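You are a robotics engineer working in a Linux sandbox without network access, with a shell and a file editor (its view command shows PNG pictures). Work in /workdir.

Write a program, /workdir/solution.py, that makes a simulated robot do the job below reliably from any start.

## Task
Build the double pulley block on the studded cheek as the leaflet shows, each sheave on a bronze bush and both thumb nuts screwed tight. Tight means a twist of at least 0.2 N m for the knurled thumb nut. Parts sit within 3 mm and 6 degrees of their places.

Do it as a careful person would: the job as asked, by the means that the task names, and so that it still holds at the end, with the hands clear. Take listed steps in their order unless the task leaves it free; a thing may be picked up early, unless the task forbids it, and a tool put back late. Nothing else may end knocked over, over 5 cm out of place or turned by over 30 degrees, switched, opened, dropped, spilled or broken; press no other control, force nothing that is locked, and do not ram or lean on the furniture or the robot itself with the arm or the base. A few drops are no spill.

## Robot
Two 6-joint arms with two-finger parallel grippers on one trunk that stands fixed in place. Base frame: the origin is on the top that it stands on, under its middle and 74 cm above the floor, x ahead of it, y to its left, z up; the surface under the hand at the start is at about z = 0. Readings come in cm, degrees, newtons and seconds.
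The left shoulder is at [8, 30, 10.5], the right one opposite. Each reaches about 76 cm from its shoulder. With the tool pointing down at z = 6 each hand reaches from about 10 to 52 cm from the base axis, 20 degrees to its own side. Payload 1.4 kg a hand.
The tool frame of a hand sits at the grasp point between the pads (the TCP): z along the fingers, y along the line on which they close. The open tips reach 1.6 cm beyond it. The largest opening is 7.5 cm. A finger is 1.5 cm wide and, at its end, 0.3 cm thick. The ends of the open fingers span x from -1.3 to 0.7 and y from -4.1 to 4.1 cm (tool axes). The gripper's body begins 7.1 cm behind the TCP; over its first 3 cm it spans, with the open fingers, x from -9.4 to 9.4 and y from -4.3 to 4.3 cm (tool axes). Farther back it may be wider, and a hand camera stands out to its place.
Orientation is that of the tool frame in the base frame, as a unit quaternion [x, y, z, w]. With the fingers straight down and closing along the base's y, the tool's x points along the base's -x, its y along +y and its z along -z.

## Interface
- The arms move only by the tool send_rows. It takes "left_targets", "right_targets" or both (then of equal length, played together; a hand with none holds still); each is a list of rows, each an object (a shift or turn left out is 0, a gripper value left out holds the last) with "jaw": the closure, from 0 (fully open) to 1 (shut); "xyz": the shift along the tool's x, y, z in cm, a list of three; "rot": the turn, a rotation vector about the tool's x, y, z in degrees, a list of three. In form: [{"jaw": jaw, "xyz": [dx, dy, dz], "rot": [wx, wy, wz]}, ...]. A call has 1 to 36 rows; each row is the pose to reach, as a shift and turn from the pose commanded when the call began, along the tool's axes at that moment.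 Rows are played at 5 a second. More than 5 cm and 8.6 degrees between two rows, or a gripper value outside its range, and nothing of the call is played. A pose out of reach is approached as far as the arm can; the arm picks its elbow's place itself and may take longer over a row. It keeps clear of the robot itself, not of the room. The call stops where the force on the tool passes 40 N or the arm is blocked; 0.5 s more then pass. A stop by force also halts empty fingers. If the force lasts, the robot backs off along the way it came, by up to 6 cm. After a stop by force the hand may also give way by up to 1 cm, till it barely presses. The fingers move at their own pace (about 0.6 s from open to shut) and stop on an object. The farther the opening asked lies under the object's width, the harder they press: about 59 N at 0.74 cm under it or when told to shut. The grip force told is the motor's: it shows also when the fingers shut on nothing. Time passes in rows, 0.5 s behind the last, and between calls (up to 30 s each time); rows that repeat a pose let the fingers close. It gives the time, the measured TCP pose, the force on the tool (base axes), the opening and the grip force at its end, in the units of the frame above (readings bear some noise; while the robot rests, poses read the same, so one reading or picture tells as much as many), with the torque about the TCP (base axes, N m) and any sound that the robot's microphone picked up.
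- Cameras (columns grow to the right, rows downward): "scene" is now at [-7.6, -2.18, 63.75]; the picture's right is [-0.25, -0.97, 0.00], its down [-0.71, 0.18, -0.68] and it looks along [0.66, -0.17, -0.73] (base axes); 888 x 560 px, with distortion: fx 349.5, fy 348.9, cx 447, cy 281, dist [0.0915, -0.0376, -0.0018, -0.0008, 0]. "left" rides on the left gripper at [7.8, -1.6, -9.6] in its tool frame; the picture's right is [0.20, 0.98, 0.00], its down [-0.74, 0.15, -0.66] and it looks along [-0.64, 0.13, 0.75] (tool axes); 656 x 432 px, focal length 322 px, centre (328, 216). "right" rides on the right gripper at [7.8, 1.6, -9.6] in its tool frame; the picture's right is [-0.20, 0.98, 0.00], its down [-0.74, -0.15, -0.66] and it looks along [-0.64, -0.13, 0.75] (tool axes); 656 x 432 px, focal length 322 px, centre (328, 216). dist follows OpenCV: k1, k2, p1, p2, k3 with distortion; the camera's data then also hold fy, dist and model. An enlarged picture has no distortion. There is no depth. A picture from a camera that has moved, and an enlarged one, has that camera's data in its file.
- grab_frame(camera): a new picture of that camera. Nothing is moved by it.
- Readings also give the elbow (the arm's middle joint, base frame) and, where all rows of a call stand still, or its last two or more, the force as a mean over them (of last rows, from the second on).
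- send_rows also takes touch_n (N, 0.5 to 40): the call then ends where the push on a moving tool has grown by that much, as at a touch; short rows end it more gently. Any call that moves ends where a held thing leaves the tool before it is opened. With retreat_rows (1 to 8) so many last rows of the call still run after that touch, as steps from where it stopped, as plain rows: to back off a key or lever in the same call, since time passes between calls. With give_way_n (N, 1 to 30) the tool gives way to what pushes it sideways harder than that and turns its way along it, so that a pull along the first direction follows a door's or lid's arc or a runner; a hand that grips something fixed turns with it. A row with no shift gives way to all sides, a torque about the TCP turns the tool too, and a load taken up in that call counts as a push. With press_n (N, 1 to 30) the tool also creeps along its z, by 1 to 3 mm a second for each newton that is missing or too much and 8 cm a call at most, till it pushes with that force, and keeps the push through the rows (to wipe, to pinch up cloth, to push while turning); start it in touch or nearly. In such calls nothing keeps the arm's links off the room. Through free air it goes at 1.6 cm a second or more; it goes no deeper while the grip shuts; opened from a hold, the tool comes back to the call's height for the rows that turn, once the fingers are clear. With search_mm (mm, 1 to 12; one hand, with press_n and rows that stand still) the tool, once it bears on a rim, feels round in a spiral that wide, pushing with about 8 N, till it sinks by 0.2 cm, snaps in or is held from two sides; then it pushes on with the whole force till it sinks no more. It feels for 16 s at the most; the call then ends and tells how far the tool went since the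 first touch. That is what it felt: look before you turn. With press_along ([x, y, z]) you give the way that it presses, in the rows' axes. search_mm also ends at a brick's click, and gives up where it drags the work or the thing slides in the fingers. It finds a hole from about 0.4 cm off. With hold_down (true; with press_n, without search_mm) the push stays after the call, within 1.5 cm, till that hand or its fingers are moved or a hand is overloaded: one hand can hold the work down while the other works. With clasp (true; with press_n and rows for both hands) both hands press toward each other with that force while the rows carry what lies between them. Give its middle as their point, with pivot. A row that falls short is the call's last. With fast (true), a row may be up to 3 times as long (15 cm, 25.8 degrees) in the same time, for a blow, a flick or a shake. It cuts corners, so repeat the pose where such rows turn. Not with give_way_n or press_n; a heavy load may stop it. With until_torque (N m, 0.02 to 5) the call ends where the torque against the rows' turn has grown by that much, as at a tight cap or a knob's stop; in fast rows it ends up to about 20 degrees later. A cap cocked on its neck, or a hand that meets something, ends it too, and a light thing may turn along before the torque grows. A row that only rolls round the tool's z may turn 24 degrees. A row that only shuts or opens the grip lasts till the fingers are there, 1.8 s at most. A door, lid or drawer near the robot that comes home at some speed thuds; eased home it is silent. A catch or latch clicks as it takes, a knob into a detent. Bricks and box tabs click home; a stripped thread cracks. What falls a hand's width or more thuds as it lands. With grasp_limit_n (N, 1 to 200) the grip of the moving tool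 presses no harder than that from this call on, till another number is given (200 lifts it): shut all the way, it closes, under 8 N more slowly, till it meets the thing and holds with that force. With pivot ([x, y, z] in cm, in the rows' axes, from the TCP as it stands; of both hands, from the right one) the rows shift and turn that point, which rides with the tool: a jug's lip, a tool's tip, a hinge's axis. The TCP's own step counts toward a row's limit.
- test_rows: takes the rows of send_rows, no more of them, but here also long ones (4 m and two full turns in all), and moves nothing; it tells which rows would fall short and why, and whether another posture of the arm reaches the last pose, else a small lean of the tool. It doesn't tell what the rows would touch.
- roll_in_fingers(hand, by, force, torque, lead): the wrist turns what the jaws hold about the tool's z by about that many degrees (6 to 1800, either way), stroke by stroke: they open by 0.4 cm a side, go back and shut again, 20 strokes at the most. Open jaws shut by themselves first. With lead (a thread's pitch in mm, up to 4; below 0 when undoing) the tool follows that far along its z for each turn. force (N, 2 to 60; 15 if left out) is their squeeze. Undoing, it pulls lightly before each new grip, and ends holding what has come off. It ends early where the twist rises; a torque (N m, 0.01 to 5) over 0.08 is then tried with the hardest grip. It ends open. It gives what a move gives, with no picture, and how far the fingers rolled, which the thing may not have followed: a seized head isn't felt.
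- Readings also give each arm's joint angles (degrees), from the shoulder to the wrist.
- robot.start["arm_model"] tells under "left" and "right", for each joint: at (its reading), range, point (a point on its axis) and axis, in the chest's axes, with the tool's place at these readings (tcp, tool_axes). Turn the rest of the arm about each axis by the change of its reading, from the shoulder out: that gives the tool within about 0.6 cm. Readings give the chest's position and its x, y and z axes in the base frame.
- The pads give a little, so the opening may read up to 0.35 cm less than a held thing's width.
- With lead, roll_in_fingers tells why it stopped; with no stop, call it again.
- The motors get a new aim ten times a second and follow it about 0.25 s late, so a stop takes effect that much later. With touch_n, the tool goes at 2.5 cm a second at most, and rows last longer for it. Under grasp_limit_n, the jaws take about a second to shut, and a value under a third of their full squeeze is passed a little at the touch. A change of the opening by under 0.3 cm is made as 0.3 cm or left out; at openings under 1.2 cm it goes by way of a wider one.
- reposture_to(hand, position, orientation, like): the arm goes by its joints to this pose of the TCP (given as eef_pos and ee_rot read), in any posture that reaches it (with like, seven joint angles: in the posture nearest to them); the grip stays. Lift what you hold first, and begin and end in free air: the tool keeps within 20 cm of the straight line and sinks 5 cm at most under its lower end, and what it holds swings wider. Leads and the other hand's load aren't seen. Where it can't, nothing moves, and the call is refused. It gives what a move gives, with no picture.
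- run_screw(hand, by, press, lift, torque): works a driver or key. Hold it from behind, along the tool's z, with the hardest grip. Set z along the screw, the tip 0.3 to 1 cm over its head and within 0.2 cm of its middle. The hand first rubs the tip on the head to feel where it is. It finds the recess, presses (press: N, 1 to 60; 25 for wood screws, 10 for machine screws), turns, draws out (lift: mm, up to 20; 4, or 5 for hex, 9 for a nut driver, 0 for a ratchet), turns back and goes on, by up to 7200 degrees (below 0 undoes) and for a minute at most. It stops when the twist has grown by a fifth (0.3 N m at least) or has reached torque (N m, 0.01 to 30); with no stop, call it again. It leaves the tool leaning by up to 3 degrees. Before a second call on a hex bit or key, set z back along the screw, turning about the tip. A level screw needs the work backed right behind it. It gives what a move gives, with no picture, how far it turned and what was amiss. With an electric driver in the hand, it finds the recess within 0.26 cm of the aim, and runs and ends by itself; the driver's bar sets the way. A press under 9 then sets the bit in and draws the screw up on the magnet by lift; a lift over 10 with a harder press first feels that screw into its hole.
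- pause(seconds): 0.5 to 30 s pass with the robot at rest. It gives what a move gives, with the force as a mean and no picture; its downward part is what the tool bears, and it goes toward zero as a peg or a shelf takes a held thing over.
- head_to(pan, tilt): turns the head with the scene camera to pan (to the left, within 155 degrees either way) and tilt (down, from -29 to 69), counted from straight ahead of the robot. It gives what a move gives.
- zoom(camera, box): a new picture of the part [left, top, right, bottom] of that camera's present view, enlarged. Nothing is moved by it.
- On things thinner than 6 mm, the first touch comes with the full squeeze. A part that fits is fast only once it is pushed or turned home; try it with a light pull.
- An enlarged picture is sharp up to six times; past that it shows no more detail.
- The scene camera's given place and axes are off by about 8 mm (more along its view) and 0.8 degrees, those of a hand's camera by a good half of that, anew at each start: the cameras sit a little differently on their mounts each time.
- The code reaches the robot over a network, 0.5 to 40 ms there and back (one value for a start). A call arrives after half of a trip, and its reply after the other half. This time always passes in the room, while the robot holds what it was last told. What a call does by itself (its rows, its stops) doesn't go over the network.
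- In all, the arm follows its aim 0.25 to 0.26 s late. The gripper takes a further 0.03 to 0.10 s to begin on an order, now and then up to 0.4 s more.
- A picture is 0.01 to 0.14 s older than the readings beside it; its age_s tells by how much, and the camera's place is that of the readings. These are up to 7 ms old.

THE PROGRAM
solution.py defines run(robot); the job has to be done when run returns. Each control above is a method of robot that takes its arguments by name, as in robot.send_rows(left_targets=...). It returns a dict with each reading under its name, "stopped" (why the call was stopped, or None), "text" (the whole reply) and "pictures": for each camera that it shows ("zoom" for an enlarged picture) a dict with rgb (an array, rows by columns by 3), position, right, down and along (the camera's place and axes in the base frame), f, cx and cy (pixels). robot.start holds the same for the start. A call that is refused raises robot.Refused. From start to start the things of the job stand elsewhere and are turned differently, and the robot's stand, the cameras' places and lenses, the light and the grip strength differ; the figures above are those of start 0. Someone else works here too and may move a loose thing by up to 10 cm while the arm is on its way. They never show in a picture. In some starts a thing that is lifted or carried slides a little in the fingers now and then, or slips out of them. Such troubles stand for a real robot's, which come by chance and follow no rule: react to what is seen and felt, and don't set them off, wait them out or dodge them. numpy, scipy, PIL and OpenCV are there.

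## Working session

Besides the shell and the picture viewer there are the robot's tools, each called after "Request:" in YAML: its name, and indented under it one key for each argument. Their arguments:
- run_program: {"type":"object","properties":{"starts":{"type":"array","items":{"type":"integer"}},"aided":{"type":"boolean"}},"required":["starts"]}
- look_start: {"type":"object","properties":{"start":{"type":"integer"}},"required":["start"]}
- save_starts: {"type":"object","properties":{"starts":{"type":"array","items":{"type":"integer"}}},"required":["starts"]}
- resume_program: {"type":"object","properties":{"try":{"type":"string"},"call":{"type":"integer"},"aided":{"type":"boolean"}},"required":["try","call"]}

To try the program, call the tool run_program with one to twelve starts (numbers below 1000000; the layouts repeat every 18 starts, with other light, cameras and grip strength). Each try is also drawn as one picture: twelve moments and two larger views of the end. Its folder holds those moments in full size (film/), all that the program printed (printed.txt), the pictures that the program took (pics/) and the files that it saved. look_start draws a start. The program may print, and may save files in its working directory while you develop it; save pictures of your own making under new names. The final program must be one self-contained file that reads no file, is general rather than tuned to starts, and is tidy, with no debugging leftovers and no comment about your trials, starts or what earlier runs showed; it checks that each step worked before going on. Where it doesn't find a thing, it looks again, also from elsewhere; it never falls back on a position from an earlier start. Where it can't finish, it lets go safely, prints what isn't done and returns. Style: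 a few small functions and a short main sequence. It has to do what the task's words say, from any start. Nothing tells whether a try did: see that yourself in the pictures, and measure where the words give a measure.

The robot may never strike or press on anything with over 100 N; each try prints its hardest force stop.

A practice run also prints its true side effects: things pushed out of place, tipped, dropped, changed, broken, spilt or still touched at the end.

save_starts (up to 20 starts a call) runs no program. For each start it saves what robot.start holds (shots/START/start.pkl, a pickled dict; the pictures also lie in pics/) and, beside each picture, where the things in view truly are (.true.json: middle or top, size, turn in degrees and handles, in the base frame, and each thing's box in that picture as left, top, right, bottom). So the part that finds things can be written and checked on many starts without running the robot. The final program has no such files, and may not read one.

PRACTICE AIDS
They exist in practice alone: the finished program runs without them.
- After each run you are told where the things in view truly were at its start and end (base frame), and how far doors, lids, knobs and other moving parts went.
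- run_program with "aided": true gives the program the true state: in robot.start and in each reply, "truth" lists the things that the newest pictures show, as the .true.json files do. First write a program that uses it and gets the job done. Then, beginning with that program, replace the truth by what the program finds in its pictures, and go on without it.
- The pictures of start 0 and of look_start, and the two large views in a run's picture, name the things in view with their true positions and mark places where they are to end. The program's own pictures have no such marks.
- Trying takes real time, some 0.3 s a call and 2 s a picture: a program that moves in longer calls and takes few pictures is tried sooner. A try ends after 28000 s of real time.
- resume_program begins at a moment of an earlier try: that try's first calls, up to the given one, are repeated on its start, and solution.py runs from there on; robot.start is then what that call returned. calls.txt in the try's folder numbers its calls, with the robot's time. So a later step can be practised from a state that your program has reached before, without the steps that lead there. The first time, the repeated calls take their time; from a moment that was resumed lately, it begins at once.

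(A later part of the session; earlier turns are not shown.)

```bash
cd /workdir; cat dev/src/00_head.py dev/src/10_poses.py dev/src/20_shapes.py
```

```text
"""Builds the double pulley block on the studded cheek.

The scene camera finds the parts; the hand cameras measure each part, its seat in the fingers and
the block by fitting their edges. Lengths are in cm, angles in degrees, poses are 4 x 4 matrices.
"""
import contextlib
import copy
import functools
import itertools
import operator

import cv2
import numpy as np
from numpy.linalg import inv, norm
from scipy.optimize import least_squares
from scipy.spatial.distance import cdist
from scipy.spatial.transform import Rotation

FIRST, LAST = operator.itemgetter(0), operator.itemgetter(-1)


class Trouble(Exception):
    """A step did not work."""
# ---------------------------------------------------------------- poses and kinematics

BASES = {"left": np.array([6.0, 30.0, 10.5]), "right": np.array([6.0, -30.0, 10.5])}
UPPER_ARM, FOREARM, WRIST, TOOL = 26.4, (24.5, 0.0, 6.0), 7.4, (4.4, 0.0, 16.63)
JOINT_RANGES = np.array([[-145, 145], [-88, 118], [18, 175], [-178, -2], [-88, 88], [-118, 118]])


def shift(x=0.0, y=0.0, z=0.0):
    pose = np.eye(4)
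    pose[:3, 3] = x, y, z
    return pose


def turn(axis, degrees):
    i, j = {"x": (1, 2), "y": (2, 0), "z": (0, 1)}[axis]
    pose = np.eye(4)
    pose[i, i] = pose[j, j] = np.cos(np.radians(degrees))
    pose[j, i] = np.sin(np.radians(degrees))
    pose[i, j] = -pose[j, i]
    return pose


def make_pose(position, rotation):
    pose = shift(*position)
    pose[:3, :3] = rotation.as_matrix()
    return pose


def apply(pose, points):
    return np.asarray(points) @ pose[:3, :3].T + pose[:3, 3]


def nudged(pose, step):
    """The pose shifted by step[:3] and turned about its own origin by step[3:]."""
    turned = Rotation.from_rotvec(step[3:], degrees=True) * Rotation.from_matrix(pose[:3, :3])
    return make_pose(pose[:3, 3] + step[:3], turned)


def difference(start, end):
    """The step that nudges start to end."""
    spin = Rotation.from_matrix(end[:3, :3] @ start[:3, :3].T).as_rotvec(degrees=True)
    return np.r_[end[:3, 3] - start[:3, 3], spin]


def tilt_of(pose):
    return np.degrees(np.arccos(np.clip(pose[2, 2], -1, 1)))


def yaw_of(pose):
    return np.degrees(np.arctan2(pose[1, 0], pose[0, 0]))


def apart(a, b):
    """The level distance between two poses."""
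    return norm(a[:2, 3] - b[:2, 3])


def links(side, joints):
    """The frames of shoulder, elbow, forearm end, wrist and tool."""
    shoulder = shift(*BASES[side]) @ turn("z", joints[0]) @ shift(2.0) @ turn("y", joints[1])
    elbow = shoulder @ shift(z=UPPER_ARM) @ turn("y", joints[2] - 90)
    forearm = elbow @ shift(*FOREARM) @ turn("y", joints[3])
    wrist = forearm @ shift(z=-WRIST) @ turn("x", joints[4]) @ turn("z", joints[5]) @ turn("y", 180)
    return shoulder, elbow, forearm, wrist, wrist @ shift(*TOOL)


def tool_pose(side, joints):
    return links(side, joints)[-1]


def joints_for(side, tool):
    """The joint angles for a tool pose; the arm comes out straight where it is too short."""
    wrist = apply(tool, np.negative(TOOL)) - BASES[side]
    swing = np.degrees(np.arctan2(wrist[1], wrist[0]))
    rest = turn("z", -swing) @ tool @ turn("y", 180)
    pitch = np.arctan2(rest[0, 2], rest[2, 2])
    out = np.hypot(wrist[0], wrist[1]) - 2.0 + WRIST * np.sin(pitch)
    up = wrist[2] + WRIST * np.cos(pitch)
    span, lower = np.hypot(out, up), norm(FOREARM)
    cosines = [(span**2 + UPPER_ARM**2 - lower**2) / (2 * span * UPPER_ARM),
               (span**2 - UPPER_ARM**2 - lower**2) / (2 * lower * UPPER_ARM)]
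    lift, bend = np.arccos(np.clip(cosines, -1, 1))
    shoulder, elbow = np.arctan2(out, up) - lift, bend + np.arctan2(FOREARM[2], FOREARM[0])
    rest_angles = [shoulder, elbow, pitch + np.pi / 2 - shoulder - elbow,
                   -np.arcsin(np.clip(rest[1, 2], -1, 1)), np.arctan2(rest[1, 0], rest[1, 1])]
    return np.r_[swing, np.degrees(rest_angles)]


def slack(joints):
    """How far the joints are from their nearest stop."""
    return min((joints - JOINT_RANGES[:, 0]).min(), (JOINT_RANGES[:, 1] - joints).min())
# ---------------------------------------------------------------- shapes

class Solid:
    """A body within the box low..high of its own frame; gap() is below zero inside it."""

    pose = np.eye(4)
    drawn = True

    def moved(self, pose):
        other = copy.copy(self)
        other.pose = pose @ self.pose
        return other


class Box(Solid):
    def __init__(self, low, high, drawn=False):
        self.low, self.high, self.drawn = np.array(low, float), np.array(high, float), drawn

    def gap(self, points):
        beyond = np.maximum(self.low - points, points - self.high)
        return norm(np.maximum(beyond, 0), axis=-1) + np.minimum(beyond.max(-1), 0)

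    def lines(self, eye):
        corners = np.array(list(itertools.product(*zip(self.low, self.high))))
        return [np.linspace(a, b, 16)[1:-1] for a, b in itertools.combinations(corners, 2) if (a != b).sum() == 1]


class Balls(Solid):
    """A body made of balls (x, y, z, radius)."""

    drawn = False

    def __init__(self, balls):
        self.centres, self.radii = balls[:, :3], balls[:, 3]
        self.low, self.high = (self.centres - balls[:, 3:]).min(0), (self.centres + balls[:, 3:]).max(0)

    def gap(self, points):
        return (cdist(points.reshape(-1, 3), self.centres) - self.radii).min(1).reshape(points.shape[:-1])


class Round(Solid):
    """An upright round or oval body. Profiles list (radius, height); bores list (x, profile)."""

    def __init__(self, profile, bores=(), marks=(), oval=False, x=0.0):
        self.profile, self.marks, self.oval, self.pose = np.array(profile, float), list(marks), oval, shift(x)
        self.bores = [(at, np.array(bore, float)) for at, bore in bores]
        self.radius = self.profile[:, 0].max()
        self.low = np.array([-self.radius, -self.radius * self.width(0), self.profile[0, 1]])
        self.high = np.array([self.radius, self.radius * self.width(0), self.profile[-1, 1]])

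    def width(self, x):
        return 0.46 * (1 - 0.172 * np.minimum((x / self.radius) ** 2, 1)) if self.oval else 1.0

    def gap(self, points):
        x, y, z = np.moveaxis(points, -1, 0)
        radius = np.interp(z, *self.profile.T[::-1])
        side = np.hypot(x, y) * (1 - radius / (np.hypot(x, y / self.width(x)) + 1e-9))
        for at, bore in self.bores:
            side = np.maximum(side, np.interp(z, *bore.T[::-1]) - np.hypot(x - at, y))
        end = np.maximum(self.low[2] - z, z - self.high[2])
        return np.hypot(np.maximum(side, 0), np.maximum(end, 0)) + np.minimum(np.maximum(side, end), 0)

    def lines(self, eye):
        lines = [circle(radius, z) for radius, z in list(self.profile) + self.marks]
        for line in lines:
            line[:, 1] *= self.width(line[:, 0])
        lines += [circle(radius, z) + [at, 0, 0] for at, bore in self.bores for radius, z in bore]
        if not self.oval and self.high[2] - self.low[2] > 1:
            heights = np.arange(self.low[2] + 0.2, self.high[2] - 0.2, 0.2)
            half = np.arccos(min(self.radius / np.hypot(eye[0], eye[1]), 1))
            for angle in np.arctan2(eye[1], eye[0]) + [-half, half]:
                lines.append(np.array([[self.radius * np.cos(angle), self.radius * np.sin(angle), z] for z in heights]))
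        return lines


class Finger(Solid):
    """A finger in the tool frame, with its pad at y = offset."""

    HEIGHTS = [-6.3, -4.8, -4.0, -3.0, -2.5, -2.0, -1.5, -1.0, -0.7, 0.0, 0.7, 1.35, 1.6]
    BACKS = [-9.4, -9.4, -6.6, -4.07, -3.72, -3.37, -3.01, -2.65, -2.45, -1.98, -1.4, -0.81, -0.58]
    THICKS = [3.0, 2.8, 2.6, 1.7, 1.273, 1.05, 0.828, 0.693, 0.612, 0.498, 0.37, 0.247, 0.2]
    FRONT = 0.57

    def __init__(self, offset):
        self.pose = shift(y=offset) @ np.diag([1, np.copysign(1, offset), 1, 1])
        self.low, self.high = np.array([-9.4, 0, -6.3]), np.array([self.FRONT, 3.0, 1.6])

    def gap(self, points):
        x, y, z = np.moveaxis(points, -1, 0)
        back, thick = np.interp(z, self.HEIGHTS, self.BACKS), np.interp(z, self.HEIGHTS, self.THICKS)
        return np.max([back - x, x - self.FRONT, -y, y - thick, z - 1.6, -6.3 - z], axis=0)

    def lines(self, eye):
        z = np.linspace(-2.5, 1.35, 30)
        back = np.c_[np.interp(z, self.HEIGHTS, self.BACKS), 0 * z, z]
        front = np.c_[0 * z + self.FRONT, np.interp(z, self.HEIGHTS, self.THICKS), z]
        return [back, front, np.linspace([-0.4, 0, 1.6], [0.3, 0, 1.6], 8),
                np.linspace([0.47, 0.06, 1.6], [0.47, 0.14, 1.6], 4)]


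def circle(radius, z):
    angle = np.linspace(0, 2 * np.pi, int(16 + 16 * radius), endpoint=False)
    return np.c_[radius * np.cos(angle), radius * np.sin(angle), z + 0 * angle]


def tube(radius, height, chamfer, bore, bore_chamfer, marks=()):
    def wall(r, c):
        return [(r - c, 0), (r, abs(c)), (r, height - abs(c)), (r - c, height)] if c else [(r, 0), (r, height)]
    return [Round(wall(radius, chamfer), [(0, wall(bore, -bore_chamfer))], [(r, height) for r in marks])]


def plate(holes):
    return [Round([(6.39, 0), (6.39, 0.8)], [(x, [(r, 0), (r, 0.8)]) for x, r in holes], oval=True)]


def moved(solids, pose):
    return [solid.moved(pose) for solid in solids]


def fingers(opening):
    return [Finger(opening / 2 + 1e-3), Finger(-opening / 2 - 1e-3)]


STUD_X, STUD_TOP, AXLE_TOP = 4.7, 7.705, 6.0
HOLES = [(-STUD_X, 0.463), (0, 0.652), (STUD_X, 0.463)]
LEAFLET_FACE = Box([-21, 0, 0], [21, 0.05, 29.7], drawn=True).moved(turn("x", -26.8))
HOOK_LINE = np.array([[10.75 + 1.85 * np.cos(angle), 1.85 * np.sin(angle), 0.8] for angle in np.linspace(-0.5, 2.8, 16)])
SHAPES = {
    "bush": tube(0.91, 1.78, 0.082, 0.621, 0.082),
    "spacer": tube(0.802, 1.8, 0.085, 0.44, 0.085),
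    "sheave": tube(2.646, 1.642, 0.1, 0.928, 0.123, marks=(2.14, 1.35)),
    "washer": tube(1.151, 0.25, 0, 0.438, 0),
    "nut": tube(1.3, 1.2, 0.1, 0.431, 0),
    "top cheek": plate(HOLES),
    "hook plate": plate(HOLES) + [Box([6.3, -0.7, 0], [8.6, 0.7, 0.8]), Box([8.6, -2.3, 0], [13.2, 2.3, 0.8])],
    "cheek": plate([]) + [Round([(0.6, 0.8), (0.6, AXLE_TOP - 0.27), (0.4, AXLE_TOP)])]
    + [Round([(0.396, 0.8), (0.396, 5.78), (0.396, STUD_TOP - 0.21), (0.24, STUD_TOP)], x=x) for x in (-STUD_X, STUD_X)],
    "stand": [Box([-5, -2, 0], [5, 2, 0.8], drawn=True)]
    + [Round(profile, x=x) for x in (-3, 3) for profile in ([(0.6, 0.8), (0.6, 2.2)], [(0.33, 2.2), (0.33, 2.9)])],
    "rack": [Box([-7, -3.6, 0], [13.7, 12.2, 0.8])] + [Box([x - 0.6, -3.6, 0], [x + 0.6, 12.2, 1.8]) for x in (-2, 4.2)],
    "leaflet": [Box([-21, 0, 0], [21, 6, 29.7]).moved(LEAFLET_FACE.pose), Box([-21, 5, 0], [21, 20, 10]),
                Box([-200, 19, 0], [200, 60, 100])],
    "pole": [Round([(radius, 0), (radius, height)]) for radius, height in ((5.3, 1.2), (3.6, 6), (2.4, 70))],
}
LEVELS = (0.0, 0.8, 1.8, 2.2)
PLATES = ("cheek", "hook plate", "top cheek")
OBLONG = PLATES + ("stand",)


class Thing:
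    """A thing on the bench; the poses of the parts that it carries are given in its own frame."""

    def __init__(self, kind, pose):
        self.kind, self.pose, self.parts, self.lost = kind, pose, [], False

    @property
    def shape(self):
        return SHAPES[self.kind] + [solid for part in self.parts for solid in part.solids]

    @property
    def solids(self):
        return moved(self.shape, self.pose)

    @property
    def middle(self):
        return apply(self.pose, [0, 0, height_of(self.kind) / 2])


def levelled(pose):
    """The pose stood exactly upright on the nearest level, unless it clearly leans."""
    level = min(LEVELS, key=lambda height: abs(height - pose[2, 3]))
    return pose if tilt_of(pose) > 8 else shift(*pose[:2, 3], level) @ turn("z", yaw_of(pose))


def height_of(kind):
    return max(solid.high[2] for solid in SHAPES[kind])


def gripped_width(kind):
    return 2 * SHAPES[kind][kind == "cheek"].high[1]


def hidden(points, eye, solids):
    """Which of the points the solids hide from the eye."""
    result = np.zeros(len(points), bool)
    for solid in solids:
        into = inv(solid.pose)
        start = apply(into, points)
        ray = apply(into, eye) - start + 1e-9
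        a, b = (solid.low - start) / ray, (solid.high - start) / ray
        near = np.maximum(np.minimum(a, b).max(1), 0.03 / norm(ray, axis=1))
        far = np.minimum(np.maximum(a, b).min(1), 1)
        hit = (near < far) & ~result
        if hit.any():
            steps = np.linspace(near[hit], far[hit], 20)[..., None]
            result[hit] = (solid.gap(start[hit] + steps * ray[hit]) < -0.004).any(0)
    return result


def outline(solids, eye, blockers=()):
    """Points on the edges of the solids that the eye sees, and the edges' directions there."""
    points, directions = [], []
    for solid in solids:
        for line in solid.lines(apply(inv(solid.pose), eye)) if solid.drawn else ():
            line = apply(solid.pose, line)
            points.append(line)
            directions.append(np.gradient(line, axis=0, edge_order=2))
    points, directions = np.vstack(points), np.vstack(directions)
    seen = ~hidden(points, eye, list(solids) + list(blockers))
    return points[seen], directions[seen] / norm(directions[seen], axis=1, keepdims=True)
```

```bash
cd /workdir; cat dev/src/30_vision.py dev/src/40_hand.py
```

```text
# ---------------------------------------------------------------- fitting shapes to pictures

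def camera_pose(picture):
    axes = np.array([picture["right"], picture["down"], picture["along"]], float).T
    return make_pose(picture["position"], Rotation.from_matrix(axes))


class View:
    """A picture with its camera's pose and lens."""

    def __init__(self, picture, pose):
        self.rgb, self.pose = picture["rgb"], pose
        self.focal = np.array([picture["f"], picture.get("fy", picture["f"])])
        self.centre = np.array([picture["cx"], picture["cy"]]) - 0.5
        self.size, self.bulge = np.array(self.rgb.shape[1::-1]), picture.get("dist", (0, 0))[:2]

    @property
    def eye(self):
        return self.pose[:3, 3]

    def lab(self):
        lab = cv2.cvtColor(self.rgb.astype(np.float32) / 255, cv2.COLOR_RGB2Lab)
        return cv2.GaussianBlur(lab * np.float32([1, 1.5, 1.5]), (0, 0), 0.8)

    def pixels(self, points):
        ahead = (points - self.eye) @ self.pose[:3, :3]
        return ahead[..., :2] / np.maximum(ahead[..., 2:], 0.1) * self.focal + self.centre

    def shows(self, points):
        pixels = self.pixels(points)
        return ((pixels > 2) & (pixels < self.size - 3)).all(-1)

    def scale(self, point):
        """Pixels per cm at the point."""
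        return self.focal[0] / max((point - self.eye) @ self.pose[:3, 2], 0.1)

    def box_round(self, point, span):
        """The part of the picture that shows about span cm round the point."""
        half = self.size / 2 * np.clip(span * self.scale(point) / self.size[1], 1 / 6, 1)
        off = self.pixels(point) - self.centre
        square = min(norm(off / self.focal) ** 2, 1.5)
        middle = np.clip(self.centre + off * (1 + np.dot(self.bulge, [square, square**2])), half, self.size - half)
        return np.r_[middle - half, middle + half].tolist()

    def sample(self, pixels, image=None):
        image = self.lab if image is None else image
        return cv2.remap(image, pixels.astype(np.float32), None, cv2.INTER_LINEAR, borderMode=cv2.BORDER_REPLICATE)


class EdgeProbe:
    """The contrast across a shape's edges in a view, and how a small step of the shape moves them."""

    def __init__(self, view, points, directions, origin):
        shown = view.shows(points)
        self.view, points, directions = view, points[shown], directions[shown]
        self.pixels = view.pixels(points)
        along = view.pixels(points + 0.01 * directions) - self.pixels
        self.along = along / (norm(along, axis=1, keepdims=True) + 1e-9)
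        self.across = self.along[:, ::-1] * [-1, 1]
        pull = np.stack([((view.pixels(points + 0.01 * axis) - self.pixels) * self.across).sum(1) * 100
                         for axis in np.eye(3)], axis=1)
        self.slopes = np.c_[pull, np.radians(np.cross(points - origin, pull))]

    def contrast(self, width):
        lines = self.pixels[:, None] + self.across[:, None] * np.arange(-width - 1, width + 2)[:, None]
        colours = sum(self.view.sample(lines + aside * self.along[:, None]) for aside in (-1.2, 0, 1.2)) / 3
        return norm(colours[:, 2:] - colours[:, :-2], axis=2)

    def nearest_edges(self, near):
        """The distance in pixels to the likeliest edge at each point, and that edge's contrast."""
        width = int(2.5 * near) + 2
        contrast = self.contrast(width)
        before, here, after = contrast[:, :-2], contrast[:, 1:-1], contrast[:, 2:]
        offsets = np.arange(1 - width, width)
        merit = ((here >= before) & (here > after)) * here / (here + 4) * np.exp(-0.5 * (offsets / near) ** 2)
        best = np.arange(len(merit)), merit.argmax(1)
        fraction = 0.5 * (before - after)[best] / np.minimum((before + after - 2 * here)[best], -1e-6)
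        return offsets[best[1]] + np.clip(fraction, -0.5, 0.5), here[best] * (merit[best] > 0.05)

    def best_step(self, spread):
        """The step within the spread that lays the edges on most contrast, by shrinking random search."""
        slopes, random = self.slopes * spread, np.random.default_rng(0)
        width = int(np.clip(2.5 * norm(slopes, axis=1).max(), 6, 120))
        contrast = self.contrast(width)
        merit, mean, covariance = contrast / (contrast + 6), np.zeros(6), np.eye(6)
        for _ in range(10):
            steps = random.multivariate_normal(mean, covariance, 600)
            blur = np.sqrt(((slopes @ covariance) * slopes).sum(1).mean()) / 5
            cells = np.clip(np.rint(steps @ slopes.T).astype(int) + width, 0, 2 * width)
            scores = cv2.GaussianBlur(merit, (0, 1), max(blur, 0.5))[np.arange(len(merit)), cells].mean(1)
            best = steps[np.argsort(-scores)[:40]]
            mean, covariance = best.mean(0), np.cov(best.T) * 1.2 + 1e-8 * np.eye(6)
        return mean * spread


def fit(view, shape, pose, spread, blockers=(), rounds=2):
    """Fits the shape's pose to the view. Gives the pose and the share of edges that were found."""
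    start, spread = pose, np.asarray(spread, float) + 1e-6
    for stage, near in enumerate([None] * rounds + [3, 2, 1.5]):
        if stage <= rounds:
            edges = outline(shape, apply(inv(pose), view.eye), moved(blockers, inv(pose)))
        probe = EdgeProbe(view, apply(pose, edges[0]), edges[1] @ pose[:3, :3].T, pose[:3, 3]) if len(edges[0]) else None
        if probe is None or len(probe.pixels) < 25:
            return start, 0.0
        if near is None:
            pose = nudged(pose, probe.best_step(spread * 0.4**stage))
            continue
        distance, contrast = probe.nearest_edges(near)
        slopes, drift, step = probe.slopes * spread, difference(start, pose) / spread, np.zeros(6)
        for _ in range(8):
            weights = contrast / (contrast + 6) / (1 + (2 * (distance - slopes @ step) / near) ** 2) ** 2
            step = np.linalg.solve(slopes.T @ (slopes * weights[:, None]) + 0.3 * np.eye(6),
                                   slopes.T @ (weights * distance) - 0.3 * drift)
        pose = nudged(pose, step * spread)
    return pose, float(np.mean((abs(distance - slopes @ step) < 1) * contrast / (contrast + 1.5)))


def edge_maps(view, centre, half, cell):
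    """The view flattened onto the level square round centre, as edge strength in 8 directions."""
    steps = np.arange(-half, half + 1) * cell
    grid = centre + np.stack(np.broadcast_arrays(steps[None, :], steps[:, None], 0.0), axis=-1)
    smooth = cv2.GaussianBlur(view.lab, (0, 0), max(0.5 * cell * view.scale(centre), 0.3))
    flat = view.sample(view.pixels(grid), smooth)
    dx, dy = cv2.Sobel(flat, -1, 1, 0, scale=0.25), cv2.Sobel(flat, -1, 0, 1, scale=0.25)
    xx, xy, yy = (dx * dx).sum(2), (dx * dy).sum(2), (dy * dy).sum(2)
    angles = np.arange(8, dtype=np.float32)[:, None, None] * np.pi / 8
    strength = np.sqrt(np.maximum(xx * np.sin(angles) ** 2 - xy * np.sin(2 * angles) + yy * np.cos(angles) ** 2, 0))
    return (strength - np.roll(strength, 4, axis=0)) / (np.sqrt(xx + yy) + 5) * view.shows(grid)


def search(view, shape, guesses, reach, count, blockers=()):
    """The likeliest (score, pose) pairs for the shape within reach of the guesses, which differ in yaw only."""
    size = max(norm(np.maximum(-solid.low, solid.high)[:2]) for solid in shape)
    cell = max(0.05 + 0.012 * size, 0.7 / view.scale(guesses[0][:3, 3]))
    outlines = [outline(moved(shape, guess), view.eye, blockers) for guess in guesses]
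    if min(len(points) for points, _ in outlines) < 20:
        return []
    centre = np.r_[guesses[0][:2, 3], np.median(outlines[0][0][:, 2])]
    span, templates = int(reach / cell), []
    for points, directions in outlines:
        here, there = (view.eye + ray * (centre[2] - view.eye[2]) / ray[:, 2:]
                       for ray in (points - view.eye, points + 0.01 * directions - view.eye))
        angles = np.rint(np.arctan2(*(there - here).T[1::-1]) * 8 / np.pi) % 8
        templates.append(np.unique(np.c_[angles, np.rint((here - centre)[:, :2] / cell)].astype(int), axis=0))
    border = max(abs(template[:, 1:]).max() for template in templates)
    maps, side = edge_maps(view, centre, span + border, cell), 2 * span + 1
    scores = np.array([sum(maps[k, border + y:border + y + side, border + x:border + x + side]
                           for k, x, y in template) / len(template) for template in templates])
    best, found = scores.max(0), []
    for _ in range(count):
        y, x = np.unravel_index(best.argmax(), best.shape)
        found.append((best[y, x], shift((x - span) * cell, (y - span) * cell) @ guesses[scores[:, y, x].argmax()]))
        cv2.circle(best, (int(x), int(y)), int(0.6 / cell), -1, -1)
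    return found
# ---------------------------------------------------------------- the hands

FULL_OPENING = 7.5


class Hand:
    """An arm with its camera. Its poses are true ones: it learns the errors of its joint readings."""

    def __init__(self, robot, side):
        self.robot, self.side, self.lens = robot, side, robot.start["pictures"][side]
        self.offsets, self.sightings, self.visit = np.zeros(6), [], 0
        self.load = self.held = None
        self.note(robot.start)
        self.told_mount = inv(self.reading) @ camera_pose(self.lens)
        seen, _ = fit(View(self.lens, self.told_mount), fingers(self.opening), np.eye(4), [0.4] * 3 + [0.45] * 3, rounds=3)
        self.mount = inv(seen) @ self.told_mount

    def note(self, reply):
        self.reading = make_pose(reply[self.side + "_eef_pos"], Rotation.from_quat(reply[self.side + "_ee_rot"]))
        self.opening, self.aim = reply[self.side + "_opening"], self.reading
        return reply

    @property
    def joints(self):
        return joints_for(self.side, self.reading) + self.offsets

    @property
    def pose(self):
        return tool_pose(self.side, self.joints)

    @property
    def solids(self):
        """The fingers and what they hold."""
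        load = moved(self.load.shape, self.held) if self.load else []
        return moved(fingers(gripped_width(self.load.kind) if self.load else self.opening) + load, self.pose)

    def balls(self, opening=None):
        """Balls that cover the hand, opened at least that far, and its load."""
        balls = hand_balls(self.side, round(max(self.opening, opening or 0), 1))
        return np.vstack([balls, load_balls(self.load.kind, self.held)]) if self.load else balls

    def move(self, *targets, opening=None, pace=2.6, touching=False, **options):
        """Takes the tool through the targets, by pace cm a row at most.

        What a free move falls short by is made up for in the next one; after a move in touch it is not.
        """
        poses, limit = [self.aim], 22 if options.get("fast") else 8.3
        for target in targets:
            start = poses[-1]
            step = difference(start, tool_pose(self.side, joints_for(self.side, target) - self.offsets))
            count = int(max(norm(step[:3]) / pace, norm(step[3:]) / limit)) + 1
            poses += [nudged(start, step * (row + 1) / count) for row in range(count)]
        jaw = {} if opening is None else {"jaw": float(np.clip(1 - opening / FULL_OPENING, 0, 1))}
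        for first in range(0, len(poses) - 1, 36):
            steps = [difference(np.eye(4), inv(poses[first]) @ pose).tolist() for pose in poses[first + 1:first + 37]]
            rows = [{"xyz": step[:3], "rot": step[3:], **jaw} for step in steps]
            reply = self.note(self.robot.send_rows(**{self.side + "_targets": rows}, **options))
            if self.load and self.opening < gripped_width(self.load.kind) - 0.6:
                thing, self.load = self.load, None
                thing.lost = True
                raise Trouble(f"the {thing.kind} is not in the fingers")
            if reply["stopped"]:
                return reply
        if touching:
            self.aim = poses[-1]
        return reply

    def settle(self, target, tolerance=0.06):
        """Works the tool onto the target against the joints' friction."""
        for _ in range(5):
            miss = difference(self.pose, target)
            if norm(miss * [1, 1, 0.5, 0.04, 0.04, 0.06]) < tolerance:
                break
            self.move(target)

    def lift(self, height):
        """Raises the fingertips, and any load, straight up to that height at least."""
        lowest = min(apply(self.pose, [0, 0, 1.6])[2], (self.pose @ self.held)[2, 3] if self.load else np.inf)
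        if lowest < height - 0.5:
            self.move(shift(z=height - lowest) @ self.pose, pace=1.5)

    def set_opening(self, opening):
        self.visit += 1
        return self.move(self.pose, self.pose, opening=opening)

    def look(self, point, span):
        """An enlarged picture that shows about span cm round the point."""
        box = View(self.lens, self.pose @ self.mount).box_round(point, span)
        picture = self.robot.zoom(camera=self.side, box=box)["pictures"]["zoom"]
        self.reading = camera_pose(picture) @ inv(self.told_mount)
        return View(picture, self.pose @ self.mount)

    def learn(self, name, seen, height):
        """Corrects the joint offsets by the sighting of a thing that stands upright at a known height."""
        in_tool = inv(self.pose) @ seen
        del self.sightings[16:-40]
        self.sightings.append((f"{name} {self.visit}", self.joints - self.offsets, in_tool, height))
        groups = np.array([sighting[0] for sighting in self.sightings])
        same = groups[:, None] == groups

        def misfit(offsets):
            poses = np.array([tool_pose(self.side, joints + offsets) @ local for _, joints, local, _ in self.sightings])
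            wander = poses[:, :2, 3] - same @ poses[:, :2, 3] / same.sum(1, keepdims=True)
            heights = poses[:, 2, 3] - [sighting[3] for sighting in self.sightings]
            return np.r_[wander.ravel() / 0.1, heights / 0.12, poses[:, :2, 2].ravel() / 0.006,
                         offsets / [1, 1, 1, 2, 2, 3]]

        self.offsets = least_squares(misfit, self.offsets, loss="soft_l1", max_nfev=4).x
        return self.pose @ in_tool
```

```bash
cd /workdir; cat dev/src/50_plan.py dev/harness.py
```

```text
# ---------------------------------------------------------------- planning

PARKED = {side: np.array([swing, -35.0, 130.0, -15.0, 0.0, 0.0]) for side, swing in (("left", 60), ("right", -60))}
OTHER = {"left": "right", "right": "left"}
PAD = np.array([-0.1, 0.0, 1.05])
DOWN = turn("y", 180)
LOOKING = [-5.0, 95.0, -5.0, 0.0, 0.0]
NUT_OPENING, FORK_OPENING, NUT_SEAT, PITCH, TWIST = 4.2, 2.9, 6.25, 0.125, 0.35


@functools.lru_cache(maxsize=None)
def hand_balls(side, opening):
    """Balls (x, y, z, radius) that cover the hand and a margin round it, in the tool frame."""
    balls = []
    for z in (1.6, 1.2, 0.7, 0.1, -0.6, -1.4, -2.2, -3.1, -4.0, -4.8, -5.6):
        back, thick = (np.interp(z, Finger.HEIGHTS, sizes) for sizes in (Finger.BACKS, Finger.THICKS))
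        for x, y in itertools.product(np.linspace(back, Finger.FRONT, int(3 + 0.5 * (1.6 - z))), (0, thick)):
            balls += [(x, sign * (opening / 2 + y), z, 0.08 + 0.06 * (1.6 - z)) for sign in (-1, 1)]
    balls += [(x, y, -7.6, 1.8) for x in np.linspace(-9, -0.5, 5) for y in np.linspace(-3.3, 3.3, 4)]
    balls += [(-4.4, 0, z, 3.6) for z in (-11, -14, -17)]
    balls += list(np.linspace((0, 0, -12.5, 1.2), (7.8, 1.6 if side == "right" else -1.6, -9.6, 1.7), 5))
    return np.array(balls)


def load_balls(kind, held):
    """Balls that cover a held part and a margin round it, in the tool frame."""
    points = np.vstack([apply(held @ solid.pose, line[::3]) for solid in SHAPES[kind] for line in solid.lines([99, 0, 0])])
    return np.c_[points, np.full(len(points), 0.5)]


def body(side, joints, balls):
    """The balls of hand and forearm in the base frame."""
    _, elbow, forearm, wrist, tool = links(side, joints)
    arm = np.vstack([np.linspace(elbow[:3, 3], forearm[:3, 3], 5), apply(forearm, [[0, 0, -WRIST], [4, 0, -WRIST]])])
    return np.vstack([np.c_[apply(tool, balls[:, :3]), balls[:, 3]], np.c_[arm, np.full(len(arm), 4.6)]])


def crowding(bodies, solids):
    """For each body a cost that grows as it nears the solids, and is endless where it touches."""
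    bodies = np.asarray(bodies)
    cost = np.where((bodies[..., 2] > bodies[..., 3]).all(1), 0.0, np.inf)
    for solid in solids:
        points, reach = apply(inv(solid.pose), bodies[..., :3]), bodies[..., 3:] + 1.5
        near = ((points > solid.low - reach) & (points < solid.high + reach)).all(-1)
        gaps = np.full(near.shape, 1.5)
        gaps[near] = solid.gap(points[near]) - bodies[near, 3]
        cost += np.where(gaps.min(1) > 0, (1.5 - gaps.min(1)) ** 2, np.inf)
    return cost


def robot_solids(side):
    """The arm's own foot and the other arm, parked."""
    x, y, _ = BASES[side]
    return [Round([(5.0, 0), (5.0, 14)]).moved(shift(x, y)), Box([-18, -18, 0], [10, 18, 50]).moved(shift(x, -y))]


def rate(side, options, balls, solids):
    """The cost of each option, a list of tool poses that the arm has to take."""
    joints = np.array([[joints_for(side, pose) for pose in poses] for poses in options])
    slacks = np.array([min(map(slack, postures)) for postures in joints])
    costs = np.where(slacks > 0, 0.02 * np.maximum(10 - slacks, 0) ** 2 + 0.002 * abs(joints[:, 0, 5]), np.inf)
    usable = np.isfinite(costs)
    for postures in np.swapaxes(joints[usable], 0, 1) if usable.any() else ():
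        costs[usable] += crowding([body(side, posture, balls) for posture in postures], solids + robot_solids(side))
    return costs


def grasp_for(thing, yaw, lean):
    """A tool pose in the thing's frame that puts the pads on its middle, as far as what it lies on allows."""
    raised = thing.pose[2, 3] > 1.2 or tilt_of(thing.pose) > 20
    corner = (1.6 - PAD[2]) * np.cos(np.radians(lean)) + 0.6 * abs(np.sin(np.radians(lean)))
    height = 4.8 if thing.kind == "cheek" else max(height_of(thing.kind) / 2, 0 if raised else corner + 0.2)
    return shift(z=height) @ turn("z", yaw) @ turn("y", -lean) @ DOWN @ shift(*-PAD)


def hover_for(thing, grasp):
    """The grasp drawn back along the fingers until they are above all low things."""
    rise = max(thing.pose[2, 3] + height_of(thing.kind), 2.6) + 1.5 - apply(grasp, [0, 0, 1.6])[2]
    return grasp @ shift(z=-rise / max(-grasp[2, 2], 0.5))


def approach_opening(kind):
    return min(gripped_width(kind) + 1.3, 7.1)


def pick_options(thing, solids):
    """The ways to pick the thing up as (cost, side, grasp in the thing's frame), the best first."""
    yaws = (0, 180) if thing.kind in PLATES[1:] else range(0, 360, 10)
    ways = [(grasp_for(thing, yaw, lean), lean) for yaw in yaws
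            for lean in (0, 6, 12, 18, 24, 30, 35, 40, 44, 47, -10, -20, -30, -40)]
    ways = [(local, lean) for local, lean in ways if abs((thing.pose @ local)[2, 1]) < 0.15]
    paths = [[pose, shift(z=1) @ pose, hover_for(thing, pose)] for pose in (thing.pose @ local for local, _ in ways)]
    options = []
    for side, base in BASES.items():
        costs = rate(side, paths, hand_balls(side, approach_opening(thing.kind)), solids)
        costs += 0.03 * norm(thing.pose[:2, 3] - base[:2])
        options += [(cost + 0.1 * abs(lean), side, local) for cost, (local, lean) in zip(costs, ways) if cost < np.inf]
    return sorted(options, key=FIRST)


def resting_height(held):
    """How far above its seat a held part is let go, so that the fingertips stay clear."""
    return max(0.25 - apply(inv(held), [[-0.6, 0, 1.6], [0.6, 0, 1.6]])[:, 2].min(), 0.1)


def viewing_pose(side, kind, over):
    """The tool pose from which the camera sees the block past the held part."""
    return shift(z=0.4) @ over @ shift(y=(4 if side == "left" else -4) if kind in PLATES else 0)


def seat_option(side, kind, held, seat, solids):
    """The best turn of the seat about its axis for putting the held part on it, or None."""
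    yaws = (0, 180) if kind in PLATES else range(0, 360, 10)
    paths = []
    for yaw in yaws:
        low = seat @ turn("z", yaw) @ inv(held)
        over = shift(z=(2.0 if kind == "cheek" else STUD_TOP + 0.5) - seat[2, 3]) @ low
        paths.append([shift(z=resting_height(held)) @ low, over, viewing_pose(side, kind, over)])
    costs = rate(side, paths, hand_balls(side, round(gripped_width(kind) + 0.8, 1)), solids)
    if kind == "hook plate":
        hooks = [np.c_[apply(seat @ turn("z", yaw), circle(2.3, 0) + [10.8, 0, 0]), np.full(52, 0.7)] for yaw in yaws]
        costs += crowding(hooks, solids)
    return yaws[costs.argmin()] if costs.min() < np.inf else None


def detours(side, start, goal):
    """Pairs of postures to pass between two others, with a cost: low and short ones first, then any."""
    def via(joints, height, drawn_in):
        pose = tool_pose(side, joints)
        outward = pose[:2, 3] - BASES[side][:2]
        return joints_for(side, shift(*(-outward * drawn_in / norm(outward)), max(height - pose[2, 3], 0)) @ pose)

    top, random = max(tool_pose(side, start)[2, 3], tool_pose(side, goal)[2, 3]), np.random.default_rng(0)
    for rise, first, last in itertools.product((0, 3, 7, 12), (0, 8), (0, 8)):
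        yield 0.1 * rise + 0.05 * (first + last), via(start, top + rise, first), via(goal, top + rise, last)
    for _ in range(200):
        yield 3, *(via(end, top + random.uniform(0, 12), random.uniform(-4, 10)) + random.normal(0, [10, 0, 0, 6, 0, 25])
                   for end in (start, goal))


def route(side, start, goal, balls, solids):
    """Tool poses a row apart along a free way between two postures."""
    solids, best = solids + robot_solids(side), (np.inf, None)
    for extra, *vias in detours(side, start, goal):
        if best[0] < extra + 0.5:
            break
        corners, postures = [start, *np.clip(vias, JOINT_RANGES[:, 0] + 1, JOINT_RANGES[:, 1] - 1), goal], [start]
        for a, b in zip(corners, corners[1:]):
            length = norm(tool_pose(side, a)[:3, 3] - tool_pose(side, b)[:3, 3])
            spin = abs(b - a)[[0, 4, 5]].sum() + abs((b - a)[1:4].sum())
            postures += list(np.linspace(a, b, int(max(length / 2.5, spin / 7, abs(b - a)[:3].max() / 4)) + 2)[1:])
        cost = crowding([body(side, posture, balls) for posture in postures[2:]], solids).max()
        best = min(best, (cost + extra, postures), key=FIRST)
    if best[0] == np.inf:
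        raise Trouble("there is no free way for the arm")
    return [tool_pose(side, posture) for posture in best[1][1:]]


def work_spot(block, solids):
    """The pose for the cheek where both arms reach it and there is room round it; its own if that will do."""
    spots = [block.pose] + [shift(x, y) @ turn("z", yaw) for x in np.arange(16, 33, 1.5)
                            for y in np.arange(-12, 13, 1.5) for yaw in range(0, 180, 15)]
    rim = np.array([[x, y, 0.9] for x, y in ((-5, 0), (-2.5, 1), (0, 1.3), (2.5, 1), (5, 0), (2.5, -1), (0, -1.3), (-2.5, -1))])
    points = np.array([apply(spot, rim) for spot in spots])
    studs = points[:, [0, 4]]
    reach = np.max([norm(studs[..., :2] - base[:2], axis=2).max(1) for base in BASES.values()], axis=0)
    costs = 0.3 * np.maximum(reach - 39, 0) ** 2 + 0.3 * np.maximum(18 - norm(studs, axis=2).min(1), 0) ** 2
    for solid in solids:
        wanted = 14 if solid.high[2] > 8 else 6
        costs += np.maximum(wanted - solid.gap(apply(inv(solid.pose), points)).min(1), 0) ** 2
    costs += [spot[0, 0] ** 2 for spot in spots]
    costs[0] -= 2
    return spots[costs.argmin()]


def nut_grip(side, nut, roll):
    """The upright tool pose that grips a nut on its stud, with the wrist rolled that far."""
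    x, y, z = nut[:3, 3]
    swing = np.degrees(np.arctan2(y - BASES[side][1], x - BASES[side][0]))
    return shift(x, y, z + 1.9) @ turn("z", swing + roll) @ DOWN


def screwing_plan(nut, other, solids):
    """The arm that turns the nut, the rolls of its stroke, and the other arm's pose astride the other nut."""
    away = np.degrees(np.arctan2(*(other - nut)[1::-1, 3]))
    forks = [shift(*other[:2, 3], other[2, 3] + 0.7) @ turn("z", away + yaw) @ turn("y", lean) @ turn("z", roll)
             @ DOWN @ shift(z=-0.9) for yaw in range(-45, 46, 15) for lean in range(15, 76, 10) for roll in (0, 180)]
    rolls, plans = np.arange(100, -101, -10), []
    for side, helper in OTHER.items():
        grips, balls = [nut_grip(side, nut, roll) for roll in rolls], hand_balls(side, NUT_OPENING)
        usable = rate(side, [[shift(z=0.5) @ grip] for grip in grips], balls, solids) < np.inf
        worker = [Balls(np.vstack([body(side, joints_for(side, shift(z=z) @ grip), balls) for z in (0, 3)])) for grip in grips]
        costs = rate(helper, [[fork, shift(z=3) @ fork] for fork in forks], hand_balls(helper, NUT_OPENING), solids)
        for cost, fork in zip(costs, forks):
            if cost < np.inf:
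                arm = body(helper, joints_for(helper, fork), hand_balls(helper, FORK_OPENING))
                free = usable & [(solid.gap(arm[:, :3]) - arm[:, 3]).min() > 0.8 for solid in worker]
                stroke = max((rolls[free & (np.cumsum(~free) == run)] for run in range(len(rolls))), key=len)
                if len(stroke) > 4:
                    askew = abs(fork[:2, 1] @ turn("z", away)[:2, 0])
                    plans.append((cost + 60 / len(stroke) + 2 * askew**2 + 2 * fork[2, 2], side, stroke, fork))
    if not plans:
        raise Trouble("there is no room to turn the nut")
    return min(plans, key=FIRST)[1:]
"""dev harness: logs to log.txt, saves overlays, checkpoints"""
import os; os.environ['OMP_NUM_THREADS']='1'; os.environ['OPENBLAS_NUM_THREADS']='1'
import sys; sys.path.insert(0,'/workdir/dev')
import lib, dbg, re, traceback, inspect
from dbg import *
cv2.setNumThreads(1)
class S: n=0; t=0.; t0=time.time(); truth={}; k=0; last=None; q=0; r=None
RUN='runs' in os.getcwd()
LOG=open('log.txt','w',buffering=1) if RUN else sys.stdout
def log(*a): print('[%d %.0f]'%(S.n,S.t),*a,file=LOG)
class Rob:
    def __init__(s,r): s.r=r; s.start=r.start; s.Refused=r.Refused
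    def __getattr__(s,name):
        f=getattr(s.r,name)
        def call(**k):
            r=f(**k); S.n+=1; S.t=r.get('time',S.t); S.last=r
            if name=='send_rows': S.r=r
            if r.get('stopped'): log('STOPPED',name,r['stopped'][:150])
            for l in r['text'].split('\n'):
                if re.search('sound|heard|click|thud|crack',l): log('SOUND',l[:150])
            return r
        return call
def caller(n=2): return sys._getframe(n).f_code.co_name
def truth_near(kind,P):
    tr=[t for t in (S.last or {}).get('truth',[]) if NAMES.get(t['name'])==kind]
    return min((true_pose(t) for t in tr),key=lambda T:apart(T,P),default=None)
def patch():
    fit0=lib.fit
    def fit(view,shape,pose,spread,blockers=(),*a,**k):
        F,q=fit0(view,shape,pose,spread,blockers,*a,**k); best=getattr(view,'best',-1)
        if q>best and RUN and len(blockers):
            view.best=q; S.q=q
            try:
                im=overlay(view,moved(shape,F),blockers,crop=False,text='%d q%.2f'%(S.n,q)); cv2.imwrite('d%04d.jpg'%S.n,im,[1,80])
            except Exception as e: pass
        return F,q
    lib.fit=fit
    sight0=lib.sight
    def sight(bench,hand,thing,*a,**k):
        P=thing.pose; S.q=0
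        try: return sight0(bench,hand,thing,*a,**k)
        finally:
            tr=truth_near(thing.kind,thing.pose)
            log(' see',hand.side[0],thing.kind,'q%.2f'%S.q,difference(P,thing.pose),'z%.2f tilt%.1f'%(thing.pose[2,3],tilt_of(thing.pose)),'' if tr is None else 'true%s'%(tr[:2,3]-thing.pose[:2,3]))
    lib.sight=sight
    hold0=lib.check_hold
    def check_hold(hand,*a,**k):
        P=hand.held; S.q=0
        try: return hold0(hand,*a,**k)
        finally: log(' hold',hand.load.kind,'q%.2f'%S.q,difference(P,hand.held),'op',hand.opening)
    lib.check_hold=check_hold
    seat0=lib.check_seat
    def check_seat(bench,hand,part):
        h=-1
        try: h=seat0(bench,hand,part); return h
        finally: log(' seat',part.kind,'q%.2f'%S.q,'dz %.2f'%(h-part.pose[2,3]))
    lib.check_seat=check_seat
    f0=lib.Hand.move
    def move(self,*poses,**k):
        try: return f0(self,*poses,**k)
        finally:
            r=S.r; log('   mv',self.side[0],len(poses),self.pose[:3,3],'miss',difference(poses[-1],self.pose),'F',r[self.side+'_ft_force'],'Mz',r[self.side+'_moment'][2],'op',self.opening,caller(2) if caller(2) not in('set_opening',) else caller(3))
    lib.Hand.move=move
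    g0=lib.choose_grasp
    def choose_grasp(bench,thing,seat):
        h,G=g0(bench,thing,seat); log(' grasp',thing.kind,h.side,thing.pose[:3,3],'tilt%.0f lean%.0f'%(tilt_of(thing.pose),180-tilt_of(G))); return h,G
    lib.choose_grasp=choose_grasp
    p0=lib.screwing_plan
    def screwing_plan(*a):
        side,rolls,F=p0(*a); log(' plan',side,rolls[0],rolls[-1],'lean%.0f'%(180-tilt_of(F)),joints_for(OTHER[side],F).round()); return side,rolls,F
    lib.screwing_plan=screwing_plan
    st0=lib.stroke
    def stroke(*a):
        o=st0(*a); log(' stroke %.0f'%o[0],o[1:], 'z%.2f'%a[1][2,3]); return o
    lib.stroke=stroke
    so0=lib.sort_out
    def sort_out(bench,finds,th,wanted):
        T=so0(bench,finds,th,wanted)
        def merit(t): return max([f[0] for f in finds if f[1]==t.kind and apart(f[2],t.pose)<2],default=0)
        log(' SORT',' '.join('%s(%.0f,%.0f,%.1f%s)%.0f'%(t.kind[:2],*t.pose[:3,3],' T%.0f'%tilt_of(t.pose) if tilt_of(t.pose)>8 else '',100*merit(t)) for t in T[1:])); return T
    lib.sort_out=sort_out
    a0=lib.attempt
    def attempt(bench,step):
        i=[s[1] for s in lib.STEPS].index(step); checkpoint(bench,str(i)); log('STEP',i,lib.STEPS[i][0]); return a0(bench,step)
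    lib.attempt=attempt
    def pr(*a):
        if a[0]=='Setback:':
            tb=traceback.extract_tb(a[1].__traceback__); log('SETBACK',a[1],'<',' '.join(f.name for f in tb if 'lib' in f.filename))
        else: log('PRINT',*a)
        print('[%d]'%S.n,*a)
    lib.print=pr
def checkpoint(bench,tag):
    r=bench.robot; bench.robot=None
    for h in bench.hands.values(): h.robot=None
    pickle.dump((bench,S.n),open('cp_%s.pkl'%tag,'wb')); bench.robot=r
    for h in bench.hands.values(): h.robot=r
    log('CHECKPOINT',tag,'real %.0f cpu %.0f'%(time.time()-S.t0,time.process_time()),*[h.offsets.round(1) for h in bench.hands.values()])
def restore(f,robot):
    bench,S.n=pickle.load(open(f,'rb')); bench.robot=robot
    for h in bench.hands.values(): h.robot=robot
    return bench
def go_on(B,first,last=99):
    try:
        for name,step in lib.STEPS[first:last]:
            if not lib.attempt(B,step): break
        checkpoint(B,'end'); lib.clear_hands(B,True)
    except Exception: log(traceback.format_exc()); print('failed',traceback.format_exc()[-300:])
def full(robot):
    patch()
    try: lib.run(Rob(robot))
    except Exception: log(traceback.format_exc()); print('failed',traceback.format_exc()[-300:])
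def start_no(): return int(re.search(r'start(\d+)',os.getcwd()).group(1))
```

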